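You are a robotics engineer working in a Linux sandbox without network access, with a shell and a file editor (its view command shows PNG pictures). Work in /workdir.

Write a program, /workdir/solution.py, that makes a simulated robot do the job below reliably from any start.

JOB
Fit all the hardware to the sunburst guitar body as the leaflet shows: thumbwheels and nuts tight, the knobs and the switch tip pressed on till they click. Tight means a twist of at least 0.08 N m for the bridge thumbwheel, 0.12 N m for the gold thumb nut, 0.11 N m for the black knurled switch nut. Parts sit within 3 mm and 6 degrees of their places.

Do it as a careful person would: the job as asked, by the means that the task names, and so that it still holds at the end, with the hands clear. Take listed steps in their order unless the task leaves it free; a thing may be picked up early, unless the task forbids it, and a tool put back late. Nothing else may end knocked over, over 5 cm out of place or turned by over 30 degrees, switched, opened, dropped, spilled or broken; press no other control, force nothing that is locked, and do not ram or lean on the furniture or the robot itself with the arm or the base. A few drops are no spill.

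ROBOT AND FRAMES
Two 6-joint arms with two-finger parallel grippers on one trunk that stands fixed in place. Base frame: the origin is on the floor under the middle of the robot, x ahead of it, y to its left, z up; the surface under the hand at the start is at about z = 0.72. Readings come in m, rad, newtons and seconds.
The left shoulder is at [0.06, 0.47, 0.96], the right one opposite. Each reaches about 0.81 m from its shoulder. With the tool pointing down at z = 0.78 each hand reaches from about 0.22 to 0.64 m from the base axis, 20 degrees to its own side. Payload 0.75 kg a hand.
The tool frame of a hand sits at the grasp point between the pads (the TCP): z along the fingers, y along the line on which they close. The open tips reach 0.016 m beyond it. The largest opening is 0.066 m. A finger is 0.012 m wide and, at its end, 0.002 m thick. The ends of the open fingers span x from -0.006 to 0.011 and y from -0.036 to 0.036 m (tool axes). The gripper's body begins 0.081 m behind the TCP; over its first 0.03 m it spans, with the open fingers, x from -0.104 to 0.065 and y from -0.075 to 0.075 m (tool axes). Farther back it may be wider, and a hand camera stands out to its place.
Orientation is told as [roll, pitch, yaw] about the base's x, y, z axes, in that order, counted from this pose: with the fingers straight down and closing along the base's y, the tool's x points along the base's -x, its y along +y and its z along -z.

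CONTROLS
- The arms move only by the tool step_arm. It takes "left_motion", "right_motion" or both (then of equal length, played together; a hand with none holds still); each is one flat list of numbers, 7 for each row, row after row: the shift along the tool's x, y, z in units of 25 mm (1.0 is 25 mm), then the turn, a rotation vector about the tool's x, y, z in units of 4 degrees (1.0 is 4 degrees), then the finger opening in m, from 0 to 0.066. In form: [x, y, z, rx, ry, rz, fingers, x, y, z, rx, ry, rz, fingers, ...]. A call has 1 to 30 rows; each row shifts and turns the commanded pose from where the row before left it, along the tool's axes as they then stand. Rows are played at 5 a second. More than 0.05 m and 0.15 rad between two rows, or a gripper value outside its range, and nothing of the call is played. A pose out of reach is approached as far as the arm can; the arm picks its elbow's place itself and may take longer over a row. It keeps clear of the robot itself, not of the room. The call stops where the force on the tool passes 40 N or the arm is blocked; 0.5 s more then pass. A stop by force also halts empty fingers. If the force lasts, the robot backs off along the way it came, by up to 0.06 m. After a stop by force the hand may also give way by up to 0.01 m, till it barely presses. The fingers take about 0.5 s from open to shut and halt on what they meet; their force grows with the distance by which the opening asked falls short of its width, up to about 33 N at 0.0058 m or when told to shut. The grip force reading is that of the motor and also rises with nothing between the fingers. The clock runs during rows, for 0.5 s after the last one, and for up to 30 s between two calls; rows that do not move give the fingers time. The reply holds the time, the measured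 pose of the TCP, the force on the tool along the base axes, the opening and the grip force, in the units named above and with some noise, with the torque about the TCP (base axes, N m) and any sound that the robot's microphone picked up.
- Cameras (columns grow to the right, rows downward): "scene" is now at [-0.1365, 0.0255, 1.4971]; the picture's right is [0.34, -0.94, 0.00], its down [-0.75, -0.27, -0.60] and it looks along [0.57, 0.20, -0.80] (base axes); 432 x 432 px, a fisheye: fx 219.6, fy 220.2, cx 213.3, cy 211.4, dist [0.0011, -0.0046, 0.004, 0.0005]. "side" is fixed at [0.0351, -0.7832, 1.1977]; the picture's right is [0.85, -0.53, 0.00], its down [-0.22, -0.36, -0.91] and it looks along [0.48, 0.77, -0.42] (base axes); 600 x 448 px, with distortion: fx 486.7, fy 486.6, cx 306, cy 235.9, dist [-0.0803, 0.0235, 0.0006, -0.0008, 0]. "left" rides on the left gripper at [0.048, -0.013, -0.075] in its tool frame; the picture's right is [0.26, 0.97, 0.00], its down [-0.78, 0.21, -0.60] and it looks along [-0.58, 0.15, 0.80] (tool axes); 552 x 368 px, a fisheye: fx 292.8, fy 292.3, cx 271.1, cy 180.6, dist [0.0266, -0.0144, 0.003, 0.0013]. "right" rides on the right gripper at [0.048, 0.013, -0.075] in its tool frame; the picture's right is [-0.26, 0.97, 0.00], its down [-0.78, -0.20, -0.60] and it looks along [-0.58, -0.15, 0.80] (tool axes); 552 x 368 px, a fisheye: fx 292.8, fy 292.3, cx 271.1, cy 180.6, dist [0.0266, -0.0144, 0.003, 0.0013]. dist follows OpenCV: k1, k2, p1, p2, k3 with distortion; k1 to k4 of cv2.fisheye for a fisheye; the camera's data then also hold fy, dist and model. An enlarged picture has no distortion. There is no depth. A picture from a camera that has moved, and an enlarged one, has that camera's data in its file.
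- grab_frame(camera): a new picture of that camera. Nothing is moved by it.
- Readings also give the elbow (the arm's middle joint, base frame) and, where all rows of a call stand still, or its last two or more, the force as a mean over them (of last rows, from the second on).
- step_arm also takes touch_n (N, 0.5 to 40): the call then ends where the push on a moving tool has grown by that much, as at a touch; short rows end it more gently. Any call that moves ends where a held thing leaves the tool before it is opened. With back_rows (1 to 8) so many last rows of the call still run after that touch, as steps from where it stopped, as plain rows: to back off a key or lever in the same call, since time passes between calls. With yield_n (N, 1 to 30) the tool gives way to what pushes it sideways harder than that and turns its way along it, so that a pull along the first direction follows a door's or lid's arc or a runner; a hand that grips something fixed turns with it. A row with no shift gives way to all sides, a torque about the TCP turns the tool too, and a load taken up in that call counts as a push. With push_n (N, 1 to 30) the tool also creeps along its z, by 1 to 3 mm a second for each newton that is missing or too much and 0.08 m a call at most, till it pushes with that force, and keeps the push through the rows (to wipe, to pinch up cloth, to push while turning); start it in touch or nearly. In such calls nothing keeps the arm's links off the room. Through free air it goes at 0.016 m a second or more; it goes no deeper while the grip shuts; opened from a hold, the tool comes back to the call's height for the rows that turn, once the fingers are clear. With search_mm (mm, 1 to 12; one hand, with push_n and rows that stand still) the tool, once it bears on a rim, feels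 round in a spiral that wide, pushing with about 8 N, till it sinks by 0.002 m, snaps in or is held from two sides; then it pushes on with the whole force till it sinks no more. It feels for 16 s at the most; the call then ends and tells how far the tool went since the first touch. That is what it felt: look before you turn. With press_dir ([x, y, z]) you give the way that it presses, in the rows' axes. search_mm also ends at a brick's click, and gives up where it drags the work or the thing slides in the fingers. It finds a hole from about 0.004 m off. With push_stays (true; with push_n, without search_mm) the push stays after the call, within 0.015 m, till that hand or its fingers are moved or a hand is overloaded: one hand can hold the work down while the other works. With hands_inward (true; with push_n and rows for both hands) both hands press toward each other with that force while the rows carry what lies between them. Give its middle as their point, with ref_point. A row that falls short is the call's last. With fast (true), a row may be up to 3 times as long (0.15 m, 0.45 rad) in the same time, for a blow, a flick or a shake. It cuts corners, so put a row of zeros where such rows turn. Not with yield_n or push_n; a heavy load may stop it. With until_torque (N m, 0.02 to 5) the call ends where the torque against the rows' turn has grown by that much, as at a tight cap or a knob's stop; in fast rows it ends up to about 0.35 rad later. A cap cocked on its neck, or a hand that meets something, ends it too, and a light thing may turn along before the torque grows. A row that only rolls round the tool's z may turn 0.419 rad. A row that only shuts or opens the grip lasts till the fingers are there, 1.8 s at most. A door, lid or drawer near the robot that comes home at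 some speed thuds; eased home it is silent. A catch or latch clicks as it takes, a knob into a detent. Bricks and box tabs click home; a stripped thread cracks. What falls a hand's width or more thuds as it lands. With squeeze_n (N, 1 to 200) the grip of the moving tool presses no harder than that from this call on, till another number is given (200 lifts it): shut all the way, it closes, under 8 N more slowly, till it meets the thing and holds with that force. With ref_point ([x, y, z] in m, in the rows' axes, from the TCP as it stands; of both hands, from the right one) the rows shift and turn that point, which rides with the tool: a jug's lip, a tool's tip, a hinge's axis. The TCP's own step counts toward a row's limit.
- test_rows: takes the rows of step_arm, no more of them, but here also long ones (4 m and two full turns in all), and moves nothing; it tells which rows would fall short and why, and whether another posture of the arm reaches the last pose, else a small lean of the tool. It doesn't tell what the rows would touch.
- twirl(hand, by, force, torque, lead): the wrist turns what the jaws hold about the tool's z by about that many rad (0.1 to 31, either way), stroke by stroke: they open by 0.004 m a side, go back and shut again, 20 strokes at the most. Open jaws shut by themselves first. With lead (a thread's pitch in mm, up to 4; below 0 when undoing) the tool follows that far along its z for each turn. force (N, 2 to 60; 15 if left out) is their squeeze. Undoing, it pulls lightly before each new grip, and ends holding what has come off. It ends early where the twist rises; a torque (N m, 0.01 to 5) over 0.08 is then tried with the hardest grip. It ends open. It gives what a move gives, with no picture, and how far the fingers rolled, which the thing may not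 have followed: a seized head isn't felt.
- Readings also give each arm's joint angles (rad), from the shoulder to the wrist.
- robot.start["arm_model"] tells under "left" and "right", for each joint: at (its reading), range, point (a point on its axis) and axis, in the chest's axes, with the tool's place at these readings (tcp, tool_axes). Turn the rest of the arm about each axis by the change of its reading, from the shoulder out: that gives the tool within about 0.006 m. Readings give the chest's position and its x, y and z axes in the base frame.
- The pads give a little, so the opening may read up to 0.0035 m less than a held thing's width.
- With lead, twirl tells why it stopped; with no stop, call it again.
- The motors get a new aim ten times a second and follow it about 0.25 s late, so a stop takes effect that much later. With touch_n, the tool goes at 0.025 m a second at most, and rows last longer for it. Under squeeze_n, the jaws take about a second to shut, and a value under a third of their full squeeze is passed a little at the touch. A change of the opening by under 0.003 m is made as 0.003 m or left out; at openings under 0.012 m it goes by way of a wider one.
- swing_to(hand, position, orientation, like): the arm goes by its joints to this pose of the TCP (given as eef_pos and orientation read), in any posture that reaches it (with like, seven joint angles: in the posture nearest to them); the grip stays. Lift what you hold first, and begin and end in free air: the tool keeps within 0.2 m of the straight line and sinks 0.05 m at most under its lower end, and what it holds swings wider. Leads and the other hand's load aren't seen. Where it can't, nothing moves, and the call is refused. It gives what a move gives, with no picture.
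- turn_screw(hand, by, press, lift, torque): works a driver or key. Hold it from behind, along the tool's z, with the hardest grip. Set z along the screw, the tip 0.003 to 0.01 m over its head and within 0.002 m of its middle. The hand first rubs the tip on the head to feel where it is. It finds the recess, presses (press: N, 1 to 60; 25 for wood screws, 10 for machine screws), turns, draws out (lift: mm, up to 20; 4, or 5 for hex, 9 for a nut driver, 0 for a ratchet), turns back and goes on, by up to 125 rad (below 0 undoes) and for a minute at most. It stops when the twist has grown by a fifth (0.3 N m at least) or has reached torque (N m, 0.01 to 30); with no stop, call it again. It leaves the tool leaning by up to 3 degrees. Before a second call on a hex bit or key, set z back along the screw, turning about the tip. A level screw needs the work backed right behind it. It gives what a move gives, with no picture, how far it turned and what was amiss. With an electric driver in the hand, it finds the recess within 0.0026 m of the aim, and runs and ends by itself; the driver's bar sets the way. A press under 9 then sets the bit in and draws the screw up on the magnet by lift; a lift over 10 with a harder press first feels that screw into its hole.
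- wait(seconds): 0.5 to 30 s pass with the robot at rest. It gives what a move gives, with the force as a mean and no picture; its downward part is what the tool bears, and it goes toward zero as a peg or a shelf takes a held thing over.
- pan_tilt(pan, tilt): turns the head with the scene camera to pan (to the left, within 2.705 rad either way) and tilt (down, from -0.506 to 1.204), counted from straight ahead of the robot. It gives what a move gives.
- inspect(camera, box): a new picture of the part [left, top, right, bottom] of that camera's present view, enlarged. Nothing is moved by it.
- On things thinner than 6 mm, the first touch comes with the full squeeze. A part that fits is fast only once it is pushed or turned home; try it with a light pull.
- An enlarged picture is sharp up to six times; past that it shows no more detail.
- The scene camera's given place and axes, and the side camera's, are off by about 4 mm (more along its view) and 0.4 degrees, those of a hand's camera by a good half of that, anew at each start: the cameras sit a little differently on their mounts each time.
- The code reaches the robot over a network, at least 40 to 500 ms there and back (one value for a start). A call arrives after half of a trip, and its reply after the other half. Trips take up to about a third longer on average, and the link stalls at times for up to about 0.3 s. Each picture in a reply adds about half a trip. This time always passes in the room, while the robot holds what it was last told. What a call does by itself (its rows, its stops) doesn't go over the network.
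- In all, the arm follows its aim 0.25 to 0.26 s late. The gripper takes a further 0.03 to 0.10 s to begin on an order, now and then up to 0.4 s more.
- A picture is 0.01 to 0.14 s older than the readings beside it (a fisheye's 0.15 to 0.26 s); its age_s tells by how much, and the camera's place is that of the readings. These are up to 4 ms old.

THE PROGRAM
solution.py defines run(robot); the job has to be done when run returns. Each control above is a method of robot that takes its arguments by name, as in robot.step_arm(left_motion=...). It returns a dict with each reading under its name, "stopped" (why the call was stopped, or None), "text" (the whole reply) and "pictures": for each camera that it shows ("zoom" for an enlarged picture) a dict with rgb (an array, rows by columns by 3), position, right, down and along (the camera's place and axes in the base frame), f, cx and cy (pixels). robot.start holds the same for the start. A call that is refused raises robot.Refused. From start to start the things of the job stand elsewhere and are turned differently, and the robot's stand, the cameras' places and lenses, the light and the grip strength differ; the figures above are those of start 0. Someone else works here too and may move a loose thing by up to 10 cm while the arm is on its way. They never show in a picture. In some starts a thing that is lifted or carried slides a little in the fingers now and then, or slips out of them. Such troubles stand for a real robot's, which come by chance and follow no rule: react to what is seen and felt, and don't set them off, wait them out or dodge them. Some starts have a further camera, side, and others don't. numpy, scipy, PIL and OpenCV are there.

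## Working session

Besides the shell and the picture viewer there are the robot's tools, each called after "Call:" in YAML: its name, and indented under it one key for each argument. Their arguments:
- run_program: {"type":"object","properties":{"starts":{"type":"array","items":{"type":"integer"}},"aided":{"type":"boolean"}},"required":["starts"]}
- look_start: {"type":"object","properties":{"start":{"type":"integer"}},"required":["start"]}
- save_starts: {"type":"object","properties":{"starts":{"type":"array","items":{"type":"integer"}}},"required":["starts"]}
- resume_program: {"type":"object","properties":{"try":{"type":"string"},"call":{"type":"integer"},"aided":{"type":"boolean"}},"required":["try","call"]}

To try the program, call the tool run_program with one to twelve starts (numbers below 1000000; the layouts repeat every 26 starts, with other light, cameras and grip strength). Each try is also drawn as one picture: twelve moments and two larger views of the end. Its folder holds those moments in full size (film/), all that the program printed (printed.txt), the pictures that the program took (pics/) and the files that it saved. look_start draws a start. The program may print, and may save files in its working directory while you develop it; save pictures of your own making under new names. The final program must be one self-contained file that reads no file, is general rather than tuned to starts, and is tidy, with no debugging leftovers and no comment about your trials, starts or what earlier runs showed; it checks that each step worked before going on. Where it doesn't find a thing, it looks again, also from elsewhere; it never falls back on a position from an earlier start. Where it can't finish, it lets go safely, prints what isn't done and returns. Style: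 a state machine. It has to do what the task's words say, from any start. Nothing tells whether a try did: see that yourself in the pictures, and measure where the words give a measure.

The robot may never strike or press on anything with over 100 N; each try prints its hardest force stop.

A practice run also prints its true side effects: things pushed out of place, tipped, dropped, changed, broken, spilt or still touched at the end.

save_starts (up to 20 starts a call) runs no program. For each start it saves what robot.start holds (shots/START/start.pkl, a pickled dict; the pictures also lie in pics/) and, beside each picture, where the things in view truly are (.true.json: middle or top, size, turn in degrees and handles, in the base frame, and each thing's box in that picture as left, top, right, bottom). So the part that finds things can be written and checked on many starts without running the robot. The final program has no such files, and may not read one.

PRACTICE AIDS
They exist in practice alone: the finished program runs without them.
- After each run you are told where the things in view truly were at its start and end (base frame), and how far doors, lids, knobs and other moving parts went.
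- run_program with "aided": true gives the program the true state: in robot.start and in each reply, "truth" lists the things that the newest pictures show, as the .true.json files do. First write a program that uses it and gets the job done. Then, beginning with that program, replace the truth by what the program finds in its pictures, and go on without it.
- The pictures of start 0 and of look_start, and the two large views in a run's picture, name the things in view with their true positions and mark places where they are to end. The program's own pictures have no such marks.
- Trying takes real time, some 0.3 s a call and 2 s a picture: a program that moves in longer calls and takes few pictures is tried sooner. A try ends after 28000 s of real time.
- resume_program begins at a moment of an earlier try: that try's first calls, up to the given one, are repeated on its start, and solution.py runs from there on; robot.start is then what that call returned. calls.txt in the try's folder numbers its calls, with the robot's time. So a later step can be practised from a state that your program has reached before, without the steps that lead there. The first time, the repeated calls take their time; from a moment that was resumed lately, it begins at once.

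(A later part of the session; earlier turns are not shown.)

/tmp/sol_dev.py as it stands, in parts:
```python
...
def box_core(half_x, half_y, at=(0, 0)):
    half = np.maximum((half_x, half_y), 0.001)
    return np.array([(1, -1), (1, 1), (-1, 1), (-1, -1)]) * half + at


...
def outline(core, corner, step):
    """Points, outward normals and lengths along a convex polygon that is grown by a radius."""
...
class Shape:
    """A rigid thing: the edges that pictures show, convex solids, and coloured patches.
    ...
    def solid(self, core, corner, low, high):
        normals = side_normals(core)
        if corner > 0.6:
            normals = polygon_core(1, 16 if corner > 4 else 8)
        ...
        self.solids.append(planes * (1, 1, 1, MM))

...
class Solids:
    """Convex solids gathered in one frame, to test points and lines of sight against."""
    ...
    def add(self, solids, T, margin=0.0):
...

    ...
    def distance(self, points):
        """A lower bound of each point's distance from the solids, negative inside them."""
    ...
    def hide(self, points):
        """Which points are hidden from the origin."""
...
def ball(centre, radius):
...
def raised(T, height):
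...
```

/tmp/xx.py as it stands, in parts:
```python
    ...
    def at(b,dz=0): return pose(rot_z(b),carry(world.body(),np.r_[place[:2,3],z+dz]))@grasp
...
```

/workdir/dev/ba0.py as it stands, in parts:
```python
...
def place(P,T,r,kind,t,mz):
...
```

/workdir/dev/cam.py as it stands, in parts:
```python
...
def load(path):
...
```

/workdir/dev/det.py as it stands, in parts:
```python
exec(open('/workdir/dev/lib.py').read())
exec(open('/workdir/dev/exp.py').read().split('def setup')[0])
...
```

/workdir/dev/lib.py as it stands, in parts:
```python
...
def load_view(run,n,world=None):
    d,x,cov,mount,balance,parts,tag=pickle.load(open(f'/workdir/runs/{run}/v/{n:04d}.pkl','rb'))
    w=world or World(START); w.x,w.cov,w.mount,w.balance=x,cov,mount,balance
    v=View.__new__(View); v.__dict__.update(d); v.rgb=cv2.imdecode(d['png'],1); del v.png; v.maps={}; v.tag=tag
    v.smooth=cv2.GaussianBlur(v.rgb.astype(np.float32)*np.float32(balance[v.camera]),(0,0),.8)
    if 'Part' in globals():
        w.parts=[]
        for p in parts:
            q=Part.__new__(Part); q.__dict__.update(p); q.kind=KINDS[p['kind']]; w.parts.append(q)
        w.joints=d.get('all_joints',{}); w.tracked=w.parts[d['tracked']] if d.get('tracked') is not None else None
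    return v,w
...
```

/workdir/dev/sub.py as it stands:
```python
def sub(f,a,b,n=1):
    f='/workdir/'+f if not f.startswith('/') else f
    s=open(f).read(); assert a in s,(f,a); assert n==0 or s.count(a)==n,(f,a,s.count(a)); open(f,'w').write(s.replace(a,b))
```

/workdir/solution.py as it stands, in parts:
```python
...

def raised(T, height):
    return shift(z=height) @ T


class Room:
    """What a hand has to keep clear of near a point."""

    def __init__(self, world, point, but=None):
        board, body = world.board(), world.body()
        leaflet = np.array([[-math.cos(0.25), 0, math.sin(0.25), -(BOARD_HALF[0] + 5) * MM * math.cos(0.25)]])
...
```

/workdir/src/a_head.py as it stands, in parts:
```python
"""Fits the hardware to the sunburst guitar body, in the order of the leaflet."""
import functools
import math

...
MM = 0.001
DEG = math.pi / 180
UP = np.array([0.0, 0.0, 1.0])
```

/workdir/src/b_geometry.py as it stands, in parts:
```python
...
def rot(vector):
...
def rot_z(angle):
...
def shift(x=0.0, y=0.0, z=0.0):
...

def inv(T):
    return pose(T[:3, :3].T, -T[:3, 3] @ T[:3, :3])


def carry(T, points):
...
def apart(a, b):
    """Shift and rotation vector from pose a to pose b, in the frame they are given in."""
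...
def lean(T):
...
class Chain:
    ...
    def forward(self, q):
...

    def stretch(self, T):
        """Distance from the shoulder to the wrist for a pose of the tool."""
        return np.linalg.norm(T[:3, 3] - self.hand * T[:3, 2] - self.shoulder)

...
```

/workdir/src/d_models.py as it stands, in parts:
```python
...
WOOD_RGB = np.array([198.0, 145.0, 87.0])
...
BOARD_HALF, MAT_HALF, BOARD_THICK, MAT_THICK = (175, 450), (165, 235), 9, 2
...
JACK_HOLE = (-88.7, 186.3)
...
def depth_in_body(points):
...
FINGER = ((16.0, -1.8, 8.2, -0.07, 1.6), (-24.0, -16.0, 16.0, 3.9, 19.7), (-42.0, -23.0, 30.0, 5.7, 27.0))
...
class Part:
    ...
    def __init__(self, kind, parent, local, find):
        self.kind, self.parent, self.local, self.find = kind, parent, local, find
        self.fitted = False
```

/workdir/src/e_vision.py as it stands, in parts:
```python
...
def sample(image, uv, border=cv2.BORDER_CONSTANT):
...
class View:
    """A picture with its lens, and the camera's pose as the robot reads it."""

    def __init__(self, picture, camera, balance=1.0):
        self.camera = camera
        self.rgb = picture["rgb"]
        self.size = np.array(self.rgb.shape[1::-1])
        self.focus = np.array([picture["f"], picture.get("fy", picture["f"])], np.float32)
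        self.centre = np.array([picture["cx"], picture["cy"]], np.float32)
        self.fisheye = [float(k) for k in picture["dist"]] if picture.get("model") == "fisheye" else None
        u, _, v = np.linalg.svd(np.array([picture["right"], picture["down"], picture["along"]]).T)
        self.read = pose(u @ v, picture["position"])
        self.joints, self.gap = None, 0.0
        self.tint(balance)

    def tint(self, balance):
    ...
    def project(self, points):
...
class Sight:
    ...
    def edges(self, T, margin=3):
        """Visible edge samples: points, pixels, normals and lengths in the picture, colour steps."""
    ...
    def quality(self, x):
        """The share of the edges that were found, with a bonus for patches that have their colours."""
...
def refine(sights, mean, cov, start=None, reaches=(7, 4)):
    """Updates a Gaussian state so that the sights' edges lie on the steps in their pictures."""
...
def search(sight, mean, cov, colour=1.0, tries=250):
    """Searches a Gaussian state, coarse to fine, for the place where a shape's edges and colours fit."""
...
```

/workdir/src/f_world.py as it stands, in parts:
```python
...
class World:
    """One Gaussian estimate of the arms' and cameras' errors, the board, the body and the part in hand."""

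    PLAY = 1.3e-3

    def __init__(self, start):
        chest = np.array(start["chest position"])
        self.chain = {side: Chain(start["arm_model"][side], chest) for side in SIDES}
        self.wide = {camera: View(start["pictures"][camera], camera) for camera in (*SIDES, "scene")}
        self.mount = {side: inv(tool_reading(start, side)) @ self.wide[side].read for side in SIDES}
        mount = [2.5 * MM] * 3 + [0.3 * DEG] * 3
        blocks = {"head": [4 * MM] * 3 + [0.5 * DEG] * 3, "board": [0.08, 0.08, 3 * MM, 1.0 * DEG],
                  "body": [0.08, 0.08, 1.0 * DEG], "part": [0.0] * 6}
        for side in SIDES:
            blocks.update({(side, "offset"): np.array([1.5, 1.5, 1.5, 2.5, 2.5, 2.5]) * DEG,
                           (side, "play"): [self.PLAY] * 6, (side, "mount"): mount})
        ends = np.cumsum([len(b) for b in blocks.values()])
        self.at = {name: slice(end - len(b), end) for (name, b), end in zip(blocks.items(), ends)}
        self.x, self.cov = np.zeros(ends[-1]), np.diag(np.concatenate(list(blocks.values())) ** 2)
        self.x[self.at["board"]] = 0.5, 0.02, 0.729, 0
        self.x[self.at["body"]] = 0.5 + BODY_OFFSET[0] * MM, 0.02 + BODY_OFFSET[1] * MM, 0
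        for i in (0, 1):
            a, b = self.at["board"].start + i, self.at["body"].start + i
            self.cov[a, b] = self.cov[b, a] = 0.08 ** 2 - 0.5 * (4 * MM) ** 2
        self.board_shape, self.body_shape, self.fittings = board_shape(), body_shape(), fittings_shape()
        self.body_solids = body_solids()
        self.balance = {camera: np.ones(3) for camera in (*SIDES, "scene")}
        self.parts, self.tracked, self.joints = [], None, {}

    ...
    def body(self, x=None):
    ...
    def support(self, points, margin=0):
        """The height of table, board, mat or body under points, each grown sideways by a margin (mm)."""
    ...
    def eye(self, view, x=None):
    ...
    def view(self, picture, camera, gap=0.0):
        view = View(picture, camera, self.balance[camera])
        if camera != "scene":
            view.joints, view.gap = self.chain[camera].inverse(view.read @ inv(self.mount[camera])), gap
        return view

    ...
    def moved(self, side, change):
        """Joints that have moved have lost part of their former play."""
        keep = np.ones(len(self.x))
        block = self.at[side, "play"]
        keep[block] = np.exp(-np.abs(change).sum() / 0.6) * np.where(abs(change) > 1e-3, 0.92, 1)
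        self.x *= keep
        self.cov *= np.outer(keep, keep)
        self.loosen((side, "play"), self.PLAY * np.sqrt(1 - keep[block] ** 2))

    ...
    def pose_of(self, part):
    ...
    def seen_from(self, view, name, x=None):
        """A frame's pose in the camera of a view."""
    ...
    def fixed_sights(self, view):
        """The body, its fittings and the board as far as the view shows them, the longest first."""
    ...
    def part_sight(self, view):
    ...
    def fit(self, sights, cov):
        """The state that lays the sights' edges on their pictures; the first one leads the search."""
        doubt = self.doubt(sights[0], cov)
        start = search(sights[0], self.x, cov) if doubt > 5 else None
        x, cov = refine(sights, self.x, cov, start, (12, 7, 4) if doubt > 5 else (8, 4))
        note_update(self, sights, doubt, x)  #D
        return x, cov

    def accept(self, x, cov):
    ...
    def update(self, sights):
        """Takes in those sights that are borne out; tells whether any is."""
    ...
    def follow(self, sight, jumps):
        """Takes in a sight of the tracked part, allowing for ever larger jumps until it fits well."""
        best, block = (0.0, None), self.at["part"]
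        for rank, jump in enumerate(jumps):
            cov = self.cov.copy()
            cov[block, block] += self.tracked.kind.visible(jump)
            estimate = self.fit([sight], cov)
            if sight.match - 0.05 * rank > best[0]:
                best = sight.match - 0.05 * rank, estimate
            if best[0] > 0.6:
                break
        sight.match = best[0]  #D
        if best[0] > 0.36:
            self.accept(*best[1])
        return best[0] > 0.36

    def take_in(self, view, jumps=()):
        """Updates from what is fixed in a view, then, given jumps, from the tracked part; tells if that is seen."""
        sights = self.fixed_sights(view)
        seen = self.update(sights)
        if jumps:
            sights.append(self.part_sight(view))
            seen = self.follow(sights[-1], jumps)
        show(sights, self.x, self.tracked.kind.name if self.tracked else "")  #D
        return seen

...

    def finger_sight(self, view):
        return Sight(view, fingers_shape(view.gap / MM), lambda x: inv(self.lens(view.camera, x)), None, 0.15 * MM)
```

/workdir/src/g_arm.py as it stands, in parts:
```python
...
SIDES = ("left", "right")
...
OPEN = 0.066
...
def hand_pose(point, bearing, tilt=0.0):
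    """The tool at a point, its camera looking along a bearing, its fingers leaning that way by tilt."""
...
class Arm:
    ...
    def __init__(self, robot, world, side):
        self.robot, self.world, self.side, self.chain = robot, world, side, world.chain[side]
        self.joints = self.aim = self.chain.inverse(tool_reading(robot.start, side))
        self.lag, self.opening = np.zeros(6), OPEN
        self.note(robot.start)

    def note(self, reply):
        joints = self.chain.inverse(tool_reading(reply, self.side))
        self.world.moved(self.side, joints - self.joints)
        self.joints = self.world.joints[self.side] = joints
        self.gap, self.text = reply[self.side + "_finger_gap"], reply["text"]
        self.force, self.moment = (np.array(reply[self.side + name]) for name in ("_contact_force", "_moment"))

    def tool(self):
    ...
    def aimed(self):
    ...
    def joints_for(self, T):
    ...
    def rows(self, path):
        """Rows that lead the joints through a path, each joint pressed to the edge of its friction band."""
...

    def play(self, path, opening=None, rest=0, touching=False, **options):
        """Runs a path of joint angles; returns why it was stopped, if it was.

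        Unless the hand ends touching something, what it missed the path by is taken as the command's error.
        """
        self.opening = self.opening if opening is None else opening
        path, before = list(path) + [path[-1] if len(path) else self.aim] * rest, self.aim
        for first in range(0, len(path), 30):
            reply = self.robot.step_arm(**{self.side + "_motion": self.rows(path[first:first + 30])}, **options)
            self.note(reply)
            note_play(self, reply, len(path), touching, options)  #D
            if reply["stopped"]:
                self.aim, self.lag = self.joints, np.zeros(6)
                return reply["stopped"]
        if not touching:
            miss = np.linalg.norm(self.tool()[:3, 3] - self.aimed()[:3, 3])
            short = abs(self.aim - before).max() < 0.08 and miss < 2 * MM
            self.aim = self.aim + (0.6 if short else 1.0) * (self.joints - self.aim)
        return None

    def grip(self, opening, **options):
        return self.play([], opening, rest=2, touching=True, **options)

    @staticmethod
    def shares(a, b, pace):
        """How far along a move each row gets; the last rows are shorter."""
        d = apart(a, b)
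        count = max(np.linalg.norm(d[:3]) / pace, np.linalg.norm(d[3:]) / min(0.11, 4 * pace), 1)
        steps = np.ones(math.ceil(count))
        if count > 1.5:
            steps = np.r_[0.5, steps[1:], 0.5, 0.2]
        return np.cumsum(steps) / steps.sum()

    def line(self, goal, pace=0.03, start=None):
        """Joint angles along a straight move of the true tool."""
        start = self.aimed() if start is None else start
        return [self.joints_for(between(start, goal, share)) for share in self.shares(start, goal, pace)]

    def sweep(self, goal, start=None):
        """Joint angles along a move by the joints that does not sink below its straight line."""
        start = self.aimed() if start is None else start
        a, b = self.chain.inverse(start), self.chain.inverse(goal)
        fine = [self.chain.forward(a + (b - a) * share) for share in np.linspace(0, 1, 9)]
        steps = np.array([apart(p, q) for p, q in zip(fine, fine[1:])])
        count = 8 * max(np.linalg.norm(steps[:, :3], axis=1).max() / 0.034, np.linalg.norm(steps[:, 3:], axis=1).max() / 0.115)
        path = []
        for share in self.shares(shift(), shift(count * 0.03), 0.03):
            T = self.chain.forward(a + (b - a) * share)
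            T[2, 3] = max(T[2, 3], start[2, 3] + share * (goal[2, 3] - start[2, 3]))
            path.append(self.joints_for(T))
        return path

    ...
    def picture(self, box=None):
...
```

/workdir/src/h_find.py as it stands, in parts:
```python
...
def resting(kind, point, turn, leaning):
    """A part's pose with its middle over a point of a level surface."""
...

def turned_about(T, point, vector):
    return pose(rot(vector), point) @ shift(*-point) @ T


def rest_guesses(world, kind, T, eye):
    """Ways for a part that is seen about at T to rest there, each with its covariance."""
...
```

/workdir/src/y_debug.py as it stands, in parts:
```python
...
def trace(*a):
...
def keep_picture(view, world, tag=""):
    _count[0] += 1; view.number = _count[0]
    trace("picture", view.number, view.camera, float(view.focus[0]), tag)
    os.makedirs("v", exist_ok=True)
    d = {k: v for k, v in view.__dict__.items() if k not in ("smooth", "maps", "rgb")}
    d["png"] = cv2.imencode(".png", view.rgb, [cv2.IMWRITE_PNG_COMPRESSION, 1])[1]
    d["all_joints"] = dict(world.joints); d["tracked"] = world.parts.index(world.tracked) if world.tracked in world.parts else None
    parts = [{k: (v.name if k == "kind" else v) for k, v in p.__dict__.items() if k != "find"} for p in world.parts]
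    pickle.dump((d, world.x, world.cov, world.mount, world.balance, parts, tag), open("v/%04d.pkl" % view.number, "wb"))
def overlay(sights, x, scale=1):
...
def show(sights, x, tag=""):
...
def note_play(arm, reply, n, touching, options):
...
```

```bash
cd /workdir && cp -r src /tmp/src_bak1 && python3 - <<'E'
exec(open('/workdir/dev/sub.py').read())
s=open('/workdir/src/b_geometry.py').read()
a=s.index('    def stretch'); b=s.index('\n\n# ----',a) if '\n\n# ----' in s[a:] else len(s)
s=s[:a]+'''    def wrist(self, T):
        """The wrist as seen from the shoulder, for one pose of the tool or many."""
        return T[..., :3, 3] - self.hand * T[..., :3, 2] - self.shoulder

    def stretch(self, T):
        return np.linalg.norm(self.wrist(T), axis=-1)

    def inverse(self, T):
        """Joint angles for one pose of the tool or many; beyond its reach the arm is stretched."""
        x, y, z = np.moveaxis(self.wrist(T), -1, 0)
        out, waist = np.hypot(x, y), np.arctan2(y, x)
        cosine = (out * out + z * z - self.upper ** 2 - self.fore ** 2) / (2 * self.upper * self.fore)
        bend = np.arccos(np.clip(cosine, -1, 0.9999))
        a = np.arctan2(out, z) - np.arctan2(self.fore * np.sin(bend), self.upper + self.fore * np.cos(bend))
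        c, s, cw, sw = (turn(angle)[..., None] for angle in (a + bend, waist) for turn in (np.cos, np.sin))
        level, across = cw * T[..., 0, :3] + sw * T[..., 1, :3], cw * T[..., 1, :3] - sw * T[..., 0, :3]
        under, along = c * level - s * T[..., 2, :3], s * level + c * T[..., 2, :3]
        return np.stack([waist, a - self.kink, bend + self.kink, np.arctan2(across[..., 2], under[..., 2]),
                         np.arccos(np.clip(along[..., 2], -1, 1)), np.arctan2(along[..., 1], -along[..., 0])], -1)
'''+s[b:]
s=s.replace('''def inv(T):''','''def raised(T, height):
    return shift(z=height) @ T


def turned_about(T, point, vector):
    return pose(rot(vector), point) @ shift(*-point) @ T


def inv(T):''')
open('/workdir/src/b_geometry.py','w').write(s)
sub('src/h_find.py','''def turned_about(T, point, vector):
    return pose(rot(vector), point) @ shift(*-point) @ T


''','')
sub('src/a_head.py','import functools\n','import enum\nimport functools\n')
sub('src/a_head.py','''UP = np.array([0.0, 0.0, 1.0])
''','''UP = np.array([0.0, 0.0, 1.0])


class Mishap(Exception):
    """Something did not go as planned."""
''')
# ---- colour balance and body jumps
s=open('/workdir/src/f_world.py').read()
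a=s.index('    def take_in'); b=s.index('    def finger_sight')
s=s[:a]+'''    def find_body(self, sight):
        """Looks for the body farther and farther from where it was; tells whether it is found."""
        block = self.at["body"]
        starts = [(0, 0, 3), (0, 0, 12)] + [(x, y, 22) for x in (0, -55, 55) for y in (0, -55, 55)]
        for x, y, doubt in starts:
            mean, cov = self.x.copy(), self.cov.copy()
            mean[block] += x * MM, y * MM, 0
            cov[block, block] += np.diag([doubt * MM, doubt * MM, 0.4 * doubt * DEG]) ** 2
            estimate = refine([sight], mean, cov, search(sight, mean, cov), (12, 7, 4))
            if sight.match > 0.5 and sight.length > 400:
                trace("BODY moved", (estimate[0] - self.x)[block] * 1e3, sight.match)  #D
                self.accept(*estimate)
                return True
        trace("BODY not found")  #D
        return False

    def take_in(self, view, jumps=()):
        """Updates from what is fixed in a view, then, given jumps, from the tracked part.

        Tells whether that part is seen or, without jumps, whether the body is not missing.
        """
        self.balance_colours(view)
        sights = self.fixed_sights(view)
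        self.update(sights)
        missed = [s for s in sights if s.shape is self.body_shape and view.fisheye and s.length > 600 and s.match < 0.4]
        seen = not missed or self.find_body(missed[0])
        if jumps:
            sights.append(self.part_sight(view))
            seen = self.follow(sights[-1], jumps)
        show(sights, self.x, self.tracked.kind.name if self.tracked else "")  #D
        return seen

    def balance_colours(self, view):
        """Undoes a picture's own white balance: by the board's wood, or else by the camera's last wide picture."""
        uv = (np.indices((16, 16)).reshape(2, -1).T + 0.5) / 16 * view.size
        rays, board = view.rays(uv), self.seen_from(view, "board")
        points = rays * (board[:3, 3] @ board[:3, 2] / np.minimum(rays @ board[:3, 2], -1e-3))[:, None]
        x, y = abs(carry(inv(board), points)[:, :2].T) / MM
        screens = self.screens(view).add(self.body_solids, self.seen_from(view, "body"), 5 * MM)
        wood = (x < BOARD_HALF[0] - 5) & (MAT_HALF[1] + 5 < y) & (y < BOARD_HALF[1] - 5) & ~screens.hide(points)
        wide = self.wide[view.camera]
        if wood.sum() > (8 if view.fisheye else 30):
            view.tint(WOOD_RGB / np.maximum(np.median(sample(view.rgb, uv[wood]), 0), 10))
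        elif not view.fisheye:
            view.tint((sample(wide.smooth, wide.project(rays)).mean(0) + 1) / (sample(view.rgb, uv).mean(0) + 1))
        if view.fisheye:
            self.wide[view.camera] = view

'''+s[b:]
s=s.replace('''        self.balance = {camera: np.ones(3) for camera in (*SIDES, "scene")}
''','').replace('View(picture, camera, self.balance[camera])','View(picture, camera)')
s=s.replace('PLAY = 1.3e-3','PLAY = 2.2e-3').replace('np.where(abs(change) > 1e-3, 0.92, 1)','np.where(abs(change) > 1e-3, 0.97, 1)')
s=s.replace('search(sights[0], self.x, cov) if','search(sights[0], self.x, cov, 0.6) if')
s=s.replace('''        best, block = (0.0, None), self.at["part"]''','''        best, block = (0.0, None), self.at["part"]''')
s=s.replace('''        sight.match = best[0]  #D
        if best[0] > 0.36:
            self.accept(*best[1])
        return best[0] > 0.36''','''        sight.match = best[0]
        self.tracked.quality = sight.quality(best[1][0]) if best[1] else 0.0
        if best[0] > 0.36:
            self.accept(*best[1])
        return best[0] > 0.36''')
open('/workdir/src/f_world.py','w').write(s)
sub('src/e_vision.py','def __init__(self, picture, camera, balance=1.0):','def __init__(self, picture, camera):')
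sub('src/e_vision.py','        self.tint(balance)\n','        self.tint(1.0)\n')
sub('src/d_models.py','        self.fitted = False','        self.fitted, self.quality = False, 0.0')
sub('src/y_debug.py','world.mount, world.balance, parts','world.mount, None, parts')
sub('dev/lib.py','w.x,w.cov,w.mount,w.balance=x,cov,mount,balance','w.x,w.cov,w.mount=x,cov,mount')
sub('dev/lib.py','*np.float32(balance[v.camera])','')
# ---- arm
s=open('/workdir/src/g_arm.py').read()
s=s.replace('''        self.lag, self.opening = np.zeros(6), OPEN
''','''        self.lag, self.opening, self.load, self.heard = np.zeros(6), OPEN, None, ""
''')
s=s.replace('''        self.gap, self.text = reply[self.side + "_finger_gap"], reply["text"]
        self.force, self.moment = (np.array(reply[self.side + name]) for name in ("_contact_force", "_moment"))
''','''        self.gap = reply[self.side + "_finger_gap"]
        self.heard += "".join(line for line in reply["text"].splitlines() if line.startswith("heard"))
        self.force, self.moment = (np.array(reply[self.side + name]) for name in ("_contact_force", "_moment"))  #D

    def grips(self, width):
        """Whether the shut fingers have something of that width between them."""
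        return width - 4.5 * MM < self.gap < width + 2 * MM
''')
a=s.index('    def play'); b=s.index('    @staticmethod\n    def shares')
s=s[:a]+'''    def play(self, path, opening=None, rest=0, touching=False, **options):
        """Runs a path of joint angles; tells whether it was ended by the torque that the options name.

        Unless the hand ends touching something, what it missed the path by is taken as the command's error.
        """
        self.opening = self.opening if opening is None else min(opening, OPEN)
        path, before = list(path) + [path[-1] if len(path) else self.aim] * rest, self.aim
        for first in range(0, len(path), 30):
            state = self.aim, self.lag
            try:
                reply = self.robot.step_arm(**{self.side + "_motion": self.rows(path[first:first + 30])}, **options)
            except self.robot.Refused as refusal:
                self.aim, self.lag = state
                raise Mishap(str(refusal)) from refusal
            self.note(reply)
            note_play(self, reply, len(path), touching, options)  #D
            if reply["stopped"]:
                self.aim, self.lag = self.joints, np.zeros(6)
                if "until_torque" in options and "torque" in reply["stopped"]:
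                    return True
                raise Mishap(reply["stopped"])
        if not touching:
            miss = np.linalg.norm(self.tool()[:3, 3] - self.aimed()[:3, 3])
            short = abs(self.aim - before).max() < 0.08 and miss < 2 * MM
            self.aim = self.aim + (0.6 if short else 1.0) * (self.joints - self.aim)
        if self.load and self.gap < self.load - 4.5 * MM:
            raise Mishap("the part has left the fingers")
        return False

    def close_on(self, width, least=None):
        """Shuts the fingers, and checks that they hold something of about that width."""
        self.play([], 0.0, rest=2, touching=True)
        if not (least or width) - 4.5 * MM < self.gap < width + 2.5 * MM:
            raise Mishap("the fingers closed on %.0f mm, not on %.0f mm" % (self.gap / MM, width / MM))
        self.load = least or width

    def let_go(self, opening):
        self.load = None
        self.play([], opening, rest=1, touching=True)

'''+s[b:]
s=s.replace('''
    def grips(self, width):
        """Whether the shut fingers have something of that width between them."""
        return width - 4.5 * MM < self.gap < width + 2 * MM
''','')
s=s.replace('''            T[2, 3] = max(T[2, 3], start[2, 3] + share * (goal[2, 3] - start[2, 3]))
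''','''            T[2, 3] = max(T[2, 3], start[2, 3] + share * (goal[2, 3] - start[2, 3]))
            T[0, 3] = np.clip(T[0, 3], min(start[0, 3], goal[0, 3]), max(start[0, 3], goal[0, 3], 0.5))
''').replace('"""Joint angles along a move by the joints that does not sink below its straight line."""','"""Joint angles along a move by the joints that neither sinks nor swings out far ahead."""')
open('/workdir/src/g_arm.py','w').write(s)
E
cat > src/j_plan.py <<'E'


# ---------------------------------------------------------------- planning grasps

REACH, HOVER, STOP_COST, BLOCKED = 0.594, 0.03, 3.0, 20.0
TILTS = np.array([0, 8, 15, 22, 28, 34, 40, 46, 52, -10, -20, -28, -35]) * DEG
SIDE_TILTS = np.array([48, 55, 61, 75, 90, 105, 120, 135, -45, -60, -75, -90, -105, -120, -135]) * DEG
HAND_BODY = Shape()
HAND_BODY.solid(box_core(86, 75, (-18, 0)), 0, -125, -76)
HAND_CORNERS = np.array([(x, y, z) for x in np.linspace(-104, 68, 5) for y in (-75, 0, 75) for z in (-76, -125)]) * MM
HAND_OUTLINE = np.array([(x, side * y, z) for side in (-1, 1) for x, y, z in (
    (-60, 76, -76), (66, 76, -76), (-114, 72, -115), (40, 72, -115), (-55, 0, -190), (55, 0, -190),
    (-39, 39, -190), (39, 39, -190), (0, 55, -190), (3, 36, 16))]) * MM


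@functools.lru_cache(maxsize=80)
def finger_points(gap):
    """Points on the fingers, their tips a gap (mm) apart."""
    sections, points = np.array(FINGER)[::-1], []
    for z in (16, 13, 10, 6, 1, -5, -13, -24, -33, -42, -60):
        low, high, inner, outer = (np.interp(z, sections[:, 0], column) for column in sections[:, 1:].T)
        for y in (inner, outer) if z < 16 else (outer,):
            points += [(x, side * (y + gap / 2), z) for side in (-1, 1)
                       for x in np.linspace(low, high, 4 if z > 0 else 6)]
    return np.array(points) * MM


class Grasp:
    """A way to hold a part: the tool's pose in the part's frame, the width between the fingers, a handicap.

    Only an exact grasp serves to fit the part; a skewed one may turn it by up to its skew as it shuts.
    """

    def __init__(self, tool, width, handicap=0.0, exact=True, skew=0.0):
        self.tool, self.width, self.handicap, self.exact, self.skew = tool, width, handicap, exact, skew


@functools.lru_cache(maxsize=None)
def grasps_of(kind):
    """Grasps from above; for a long part also slantwise, for one that can lie on its side also from the side."""
    grasps, width = [], kind.grip_width
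    for tilt in TILTS:
        x = 3.2 + 3.5 * np.clip(tilt / (30 * DEG), -1, 1)
        corner = max((8.2 - x) * math.sin(tilt), (x + 1.8) * math.sin(-tilt))
        tool = hand_pose((0, 0, kind.grip_low + corner * MM), 0, tilt) @ shift(-x * MM, 0, -16 * MM)
        grasps.append(Grasp(tool, width))
        if kind.round:
            continue
        grasps += [Grasp(shift(along * MM) @ tool, width, abs(along) / 12, abs(along) < 15) for along in (-12, 12, -23)]
        for side in (-1, 1) if tilt > 10 * DEG else ():
            if kind.name == "pickup ring":
                grasps.append(Grasp(pose(rot_z(-side * math.pi / 2), (0, 0, 0) + kind.wall[0]) @ tool, kind.wall[1], 2, False))
                continue
            for skew in (side * 18 * DEG, side * 32 * DEG):
                wider = width / math.cos(skew) + 12 * MM * abs(math.tan(skew))
                grasps.append(Grasp(pose(rot_z(skew)) @ tool, wider, 8 * abs(skew), False, skew))
    for tilt in SIDE_TILTS if len(kind.leans) > 1 else ():
        depth = min(kind.half[0] - 1.5 * MM, 5.5 * MM) - 5 * MM * abs(math.cos(tilt))
        exact = abs(tilt) < 70 * DEG
        height = kind.grip_low + 5 * MM * abs(math.sin(tilt)) if exact else min(kind.height / 2, 8.5 * MM)
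        tool = hand_pose((depth * np.sign(tilt), 0, height), 0, tilt) @ shift(-3.2 * MM, 0, -16 * MM)
        grasps.append(Grasp(tool, width, 0.3, exact))
    return grasps


def spins(kind, T):
    """The poses of a part that look alike, and by how much each would slope the fingers' closing line."""
    if not kind.round:
        return np.array([T, T @ pose(rot_z(math.pi))]), np.zeros(2)
    level = math.atan2(T[2, 1], T[2, 0])
    poses = np.array([T @ pose(rot_z(level + turn * DEG)) for turn in range(0, 360, 15)])
    slopes = abs(poses[:, 2, 1])
    return poses[slopes < 0.28], slopes[slopes < 0.28]


def posture_costs(arm, T):
    """How awkward poses of the tool are for an arm; infinite where they are out of its reach."""
    chain, joints = arm.chain, arm.joints_for(T)
    stretch = np.maximum(chain.stretch(T), chain.stretch(raised(T, HOVER)))
    spare = np.minimum(joints - chain.range[:, 0], chain.range[:, 1] - joints).min(-1)
    tilt = np.arccos(np.clip(-T[..., 2, 2], -1, 1)) / DEG
    cost = (tilt / 25) ** 2 + 0.1 * joints[..., 5] ** 2 + 40 * np.maximum(0, stretch - 0.565)
    return np.where((0.2 < stretch) & (stretch < REACH) & (spare > 0.12) & (joints[..., 4] > 0.3) & (tilt < 64), cost, np.inf)


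def meets_robot(arm, T):
    """Whether the robot would refuse a pose of the tool as too near its own body."""
    read = arm.chain.forward(arm.joints_for(T))
    points = carry(read, HAND_OUTLINE)
    return read[0, 3] - arm.chain.hand * read[0, 2] < 0.205 or ((points[:, 0] < 0.18) & (points[:, 2] < 0.88)).any()


class Room:
    """What a hand has to keep clear of near a point."""

    def __init__(self, world, point, but=None):
        self.world, self.things, points = world, Solids(), [carry(world.body(), world.fittings.edges[::12, :3])]
        if np.linalg.norm(point - world.body()[:3, 3]) < 0.3:
            self.things.add(world.fittings.solids, world.body())
        for part in world.parts:
            T = world.pose_of(part)
            if part is not but:
                points.append(carry(T, part.kind.skin[::12]))
                if np.linalg.norm(T[:3, 3] - point) < 0.07 + part.kind.radius:
                    self.things.add([part.kind.hull], T)
        self.points = np.vstack(points)
        self.bulk = Solids().add(HAND_BODY.solids, np.eye(4))

    def cost(self, arm, T, gap):
        """Nothing where the hand has plenty of room, much where it touches a thing, infinite where it cannot be."""
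        fingers, corners = carry(T, finger_points(round(gap / MM))), carry(T, HAND_CORNERS)
        points = np.vstack([fingers, corners])
        heights = points[:, 2] - self.world.support(points, 1)
        x, y, z = carry(inv(self.world.board()), points).T
        if (heights.min() < 0.3 * MM or ((x - 0.25 * z > (BOARD_HALF[0] + 5) * MM) & (abs(y) < 0.31)).any()
                or T[0, 3] < 0.42 and meets_robot(arm, T)):
            return math.inf
        bulk = min(heights[len(fingers):].min(), self.bulk.distance(carry(inv(T), self.points)).min()) / MM
        room = self.things.distance(fingers).min() / MM
        return (max(0, 5 - room) ** 2 + max(0, 12 - bulk)) / 8 + BLOCKED * (room < 0.3) + 2 * BLOCKED * (bulk < 0)


class Hold:
    """An arm's grasp on a part in one pose: its cost, the fingers' opening round it, and the bearings of a stroke."""

    def __init__(self, cost=math.inf, arm=None, grasp=None, pose=None, gap=None, bearings=None):
        self.cost, self.arm, self.grasp, self.pose, self.gap, self.bearings = cost, arm, grasp, pose, gap, bearings


class Stop:
    """A pose in which a part lies or is to lie, in the frame of the board or the body."""

    def __init__(self, world, part, parent, local, step=None):
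        self.world, self.kind, self.parent, self.local, self.step = world, part.kind, parent, local, step
        self.room, self.to_go = Room(world, self.pose()[:3, 3], part), 0.0 if step else math.inf

    def pose(self):
        return self.world.frame(self.parent) @ self.local

    def holds(self, arm, grasps):
        """The best hold on the part here for each grasp, with its pose in the same frame as this stop's."""
        poses, slopes = spins(self.kind, self.pose())
        costs = posture_costs(arm, poses @ np.array([grasp.tool for grasp in grasps])[:, None])
        holds = []
        for grasp, row in zip(grasps, (2 if self.step else 1) * costs + 8 * slopes):
            if self.step and not grasp.exact or row.min() == math.inf:
                holds.append(Hold())
            else:
                holds.append(self.stroke(arm, grasp) if self.step and self.step.pitch else self.hold(arm, grasp, poses, row))
        return holds

    def hold(self, arm, grasp, poses, costs):
        best = Hold()
        for i in np.argsort(costs):
            for rank, spare in enumerate((6,) if self.step else (12, 7)):
                gap = min(grasp.width + spare * MM, OPEN)
                if costs[i] + 0.8 * rank < best.cost - 0.05 and gap > grasp.width + 5 * MM:
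                    cost = costs[i] + 0.8 * rank + self.room.cost(arm, poses[i] @ grasp.tool, gap)
                    if cost < best.cost:
                        best = Hold(cost, arm, grasp, inv(self.world.frame(self.parent)) @ poses[i], gap)
        return best

    def stroke(self, arm, grasp):
        """The hold at the start of the longest stroke by which a grasp can tighten the part."""
        bearings, gap = np.arange(360, -360, -6) * DEG, grasp.width + 8 * MM
        tools = self.world.body() @ np.array([pose(rot_z(bearing), self.local[:3, 3]) for bearing in bearings[:60]]) @ grasp.tool
        costs = np.tile([cost + (self.room.cost(arm, T, gap) if cost < math.inf else 0)
                         for T, cost in zip(tools, posture_costs(arm, tools))], 2)
        best, run = [], []
        for i, cost in enumerate(costs):
            run = run + [i] if cost < BLOCKED else []
            best = max(best, run, key=len)
        spare = max(0, len(best) - 48) // 2
        best = best[spare:len(best) - spare]
        if len(best) < 5:
            return Hold()
        cost = 1.5 * costs[best].mean() + 0.3 * self.step.turns * 60 / (len(best) - 1)
        return Hold(cost, arm, grasp, pose(rot_z(bearings[best[0]]), self.local[:3, 3]), gap, bearings[best])


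def free_places(world, part, parent, points, poses, count):
    """Stops for a part at the first few points, well apart, where one of its poses finds level and empty ground."""
    kind, frame, stops, used = part.kind, world.frame(parent), [], []
    taken = Solids().add(world.fittings.solids, world.body())
    taken.add([PEG.hull], world.board() @ shift(-1, -1))
    for other in world.parts:
        if other is not part:
            taken.add([other.kind.hull], world.pose_of(other))
    hole = carry(world.body(), np.r_[JACK_HOLE, 0] * MM)
    footprint = outline(box_core(*(kind.half - kind.half[1]) / MM), kind.radius / MM if kind.round else kind.half[1] / MM, 6)
    footprint = np.c_[np.vstack([footprint[:, :2], (0, 0)]), np.ones(len(footprint) + 1)] * MM
    for point in points:
        if len(used) < count and all(np.linalg.norm(point - other) > 0.03 for other in used):
            before = len(stops)
            for turn, leaning in poses:
                spots = carry(frame @ pose(rot_z(turn), point), footprint)
                middle = spots[-1] + (spots - spots[-1]) * (1.0 if kind.round else 0.7)
                level = min(world.support(middle + step).min() for step in ball(np.zeros(3), 8 * MM)) > frame[2, 3] - MM
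                if level and taken.distance(spots).min() > 13 * MM and np.linalg.norm(spots - hole, axis=1).min() > 15 * MM:
                    stops.append(Stop(world, part, parent, resting(kind, point, turn, leaning)))
            used += [point] * (len(stops) > before)
    return stops


class Route:
    """The ways of bringing a part to its place: straight, or by setting it down for another hand or grasp."""

    def __init__(self, world, arms, part, step):
        self.world, self.arms, self.part, self.grasps = world, arms, part, grasps_of(part.kind)
        self.goal = Stop(world, part, "body", step.place(step.release), step)
        self.stops, self.table = [self.goal], {}

    def onward(self, arm, but=None):
        """For each grasp, the cost from holding the part in it to having it fitted."""
        for stop in self.stops:
            if (arm, stop) not in self.table:
                self.table[arm, stop] = np.array([hold.cost for hold in stop.holds(arm, self.grasps)])
        costs = [self.table[arm, stop] + stop.to_go for stop in self.stops if stop is not but]
        return np.min(costs, 0) + [grasp.handicap for grasp in self.grasps]

    def add_stops(self):
        """Adds places on the body that both arms reach, and places on the board in front of the nearer arm."""
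        world, kind, T = self.world, self.part.kind, self.world.pose_of(self.part)
        away = lambda parent, grid, arm: np.linalg.norm((carry(world.frame(parent), grid) - arm.chain.shoulder)[:, :2], axis=1)
        upright = [(turn * DEG, 0.0) for turn in ((0,) if kind.round else (0, 30, -30, 90))]
        grid = np.mgrid[-150:151:10, -200:201:10, 0:1].reshape(3, -1).T * MM
        grid = grid[depth_in_body(grid[:, :2] / MM) > 22]
        grid = grid[np.argsort(np.max([away("body", grid, arm) for arm in self.arms], 0))]
        self.stops += free_places(world, self.part, "body", grid, upright, 4)
        arm = min(self.arms, key=lambda arm: abs(arm.chain.shoulder[1] - T[1, 3]))
        grid = np.mgrid[-150:151:12, 270:431:12, 0:1].reshape(3, -1).T * (MM, math.copysign(MM, arm.chain.shoulder[1]), 0)
        grid = grid[np.argsort(abs(away("board", grid, arm) - 0.4) + 0.5 * abs(abs(grid[:, 1]) - 0.35))]
        lying = [(turn * DEG, kind.leans[1]) for turn in range(0, 360, 60) if lean(T) > 0.8 and len(kind.leans) > 1]
        self.stops += free_places(world, self.part, "board", grid, upright + lying, 2)
        for stop in self.stops[1:] * 3:
            stop.to_go = STOP_COST + min((self.onward(arm, stop) + self.table[arm, stop]).min() for arm in self.arms)

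    def first_hold(self):
        """The hold by which to pick the part up, or None."""
        start = Stop(self.world, self.part, self.part.parent, self.part.local)
        holds = [hold for arm in self.arms for hold in start.holds(arm, self.grasps)]
        total = lambda: np.concatenate([self.onward(arm) for arm in self.arms]) + [hold.cost for hold in holds]
        if total().min() > STOP_COST + 2 and len(self.stops) == 1:
            self.add_stops()
        self.cost = total().min()  #D
        return holds[total().argmin()] if total().min() < math.inf else None

    def next_stop(self, arm, grasp, set_down=False):
        """Where an arm that has the part in a grasp should take it, and the hold there; None if there is nowhere."""
        if len(self.stops) == 1 and (set_down or self.goal.holds(arm, [grasp])[0].cost > BLOCKED):
            self.add_stops()
        ways = [(stop, stop.holds(arm, [grasp])[0]) for stop in self.stops[set_down:]]
        ways = [(stop, hold) for stop, hold in ways if hold.cost < math.inf]
        return min(ways, key=lambda way: way[1].cost + min(way[0].to_go, 1e3), default=None)
E
python3 - <<'E'
exec(open('/workdir/dev/sub.py').read())
sub('src/j_plan.py','''    taken.add([PEG.hull], world.board() @ shift(-1, -1))
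''','')
sub('src/j_plan.py',"pose(rot_z(-side * math.pi / 2), (0, 0, 0) + kind.wall[0]) @ tool, kind.wall[1], 2, False))","pose(rot_z(side * math.pi / 2), (40.1 * MM, 0, 0)) @ tool, 8.4 * MM, 2, False))")
E
grep -n "PEG" src/*.py; python3 - <<'E'
import json,glob
for f in sorted(glob.glob('/workdir/shots/0/pics/*true.json'))[:1]:
    d=json.load(open(f)); print(d.keys()); print([t for t in d['things'] if 'washer' in t['name']])
E
```

```text
src/d_models.py:22:BODY_TOP, BODY_OFFSET, PEG_HEIGHT = 44.7, (0, 6), 8
src/h_find.py:104:        poses.append(slid(heights[-1] + PEG_HEIGHT * MM))
src/y_debug.py:36:    os.makedirs("o", exist_ok=True); cv2.imwrite("o/%04d_%s.jpg" % (n, tag.replace(" ", "_")), im[..., ::-1], [cv2.IMWRITE_JPEG_QUALITY, 88])
dict_keys(['time_s', 'things'])
[{'name': 'cream switch washer', 'centre': [0.385, -0.255, 0.738], 'size': [0.034, 0.034, 0.002], 'yaw': -90.0, 'tilt': 0, 'foot_top_z': [0.737, 0.739], 'box': [33, 73, 52, 96]}]
```

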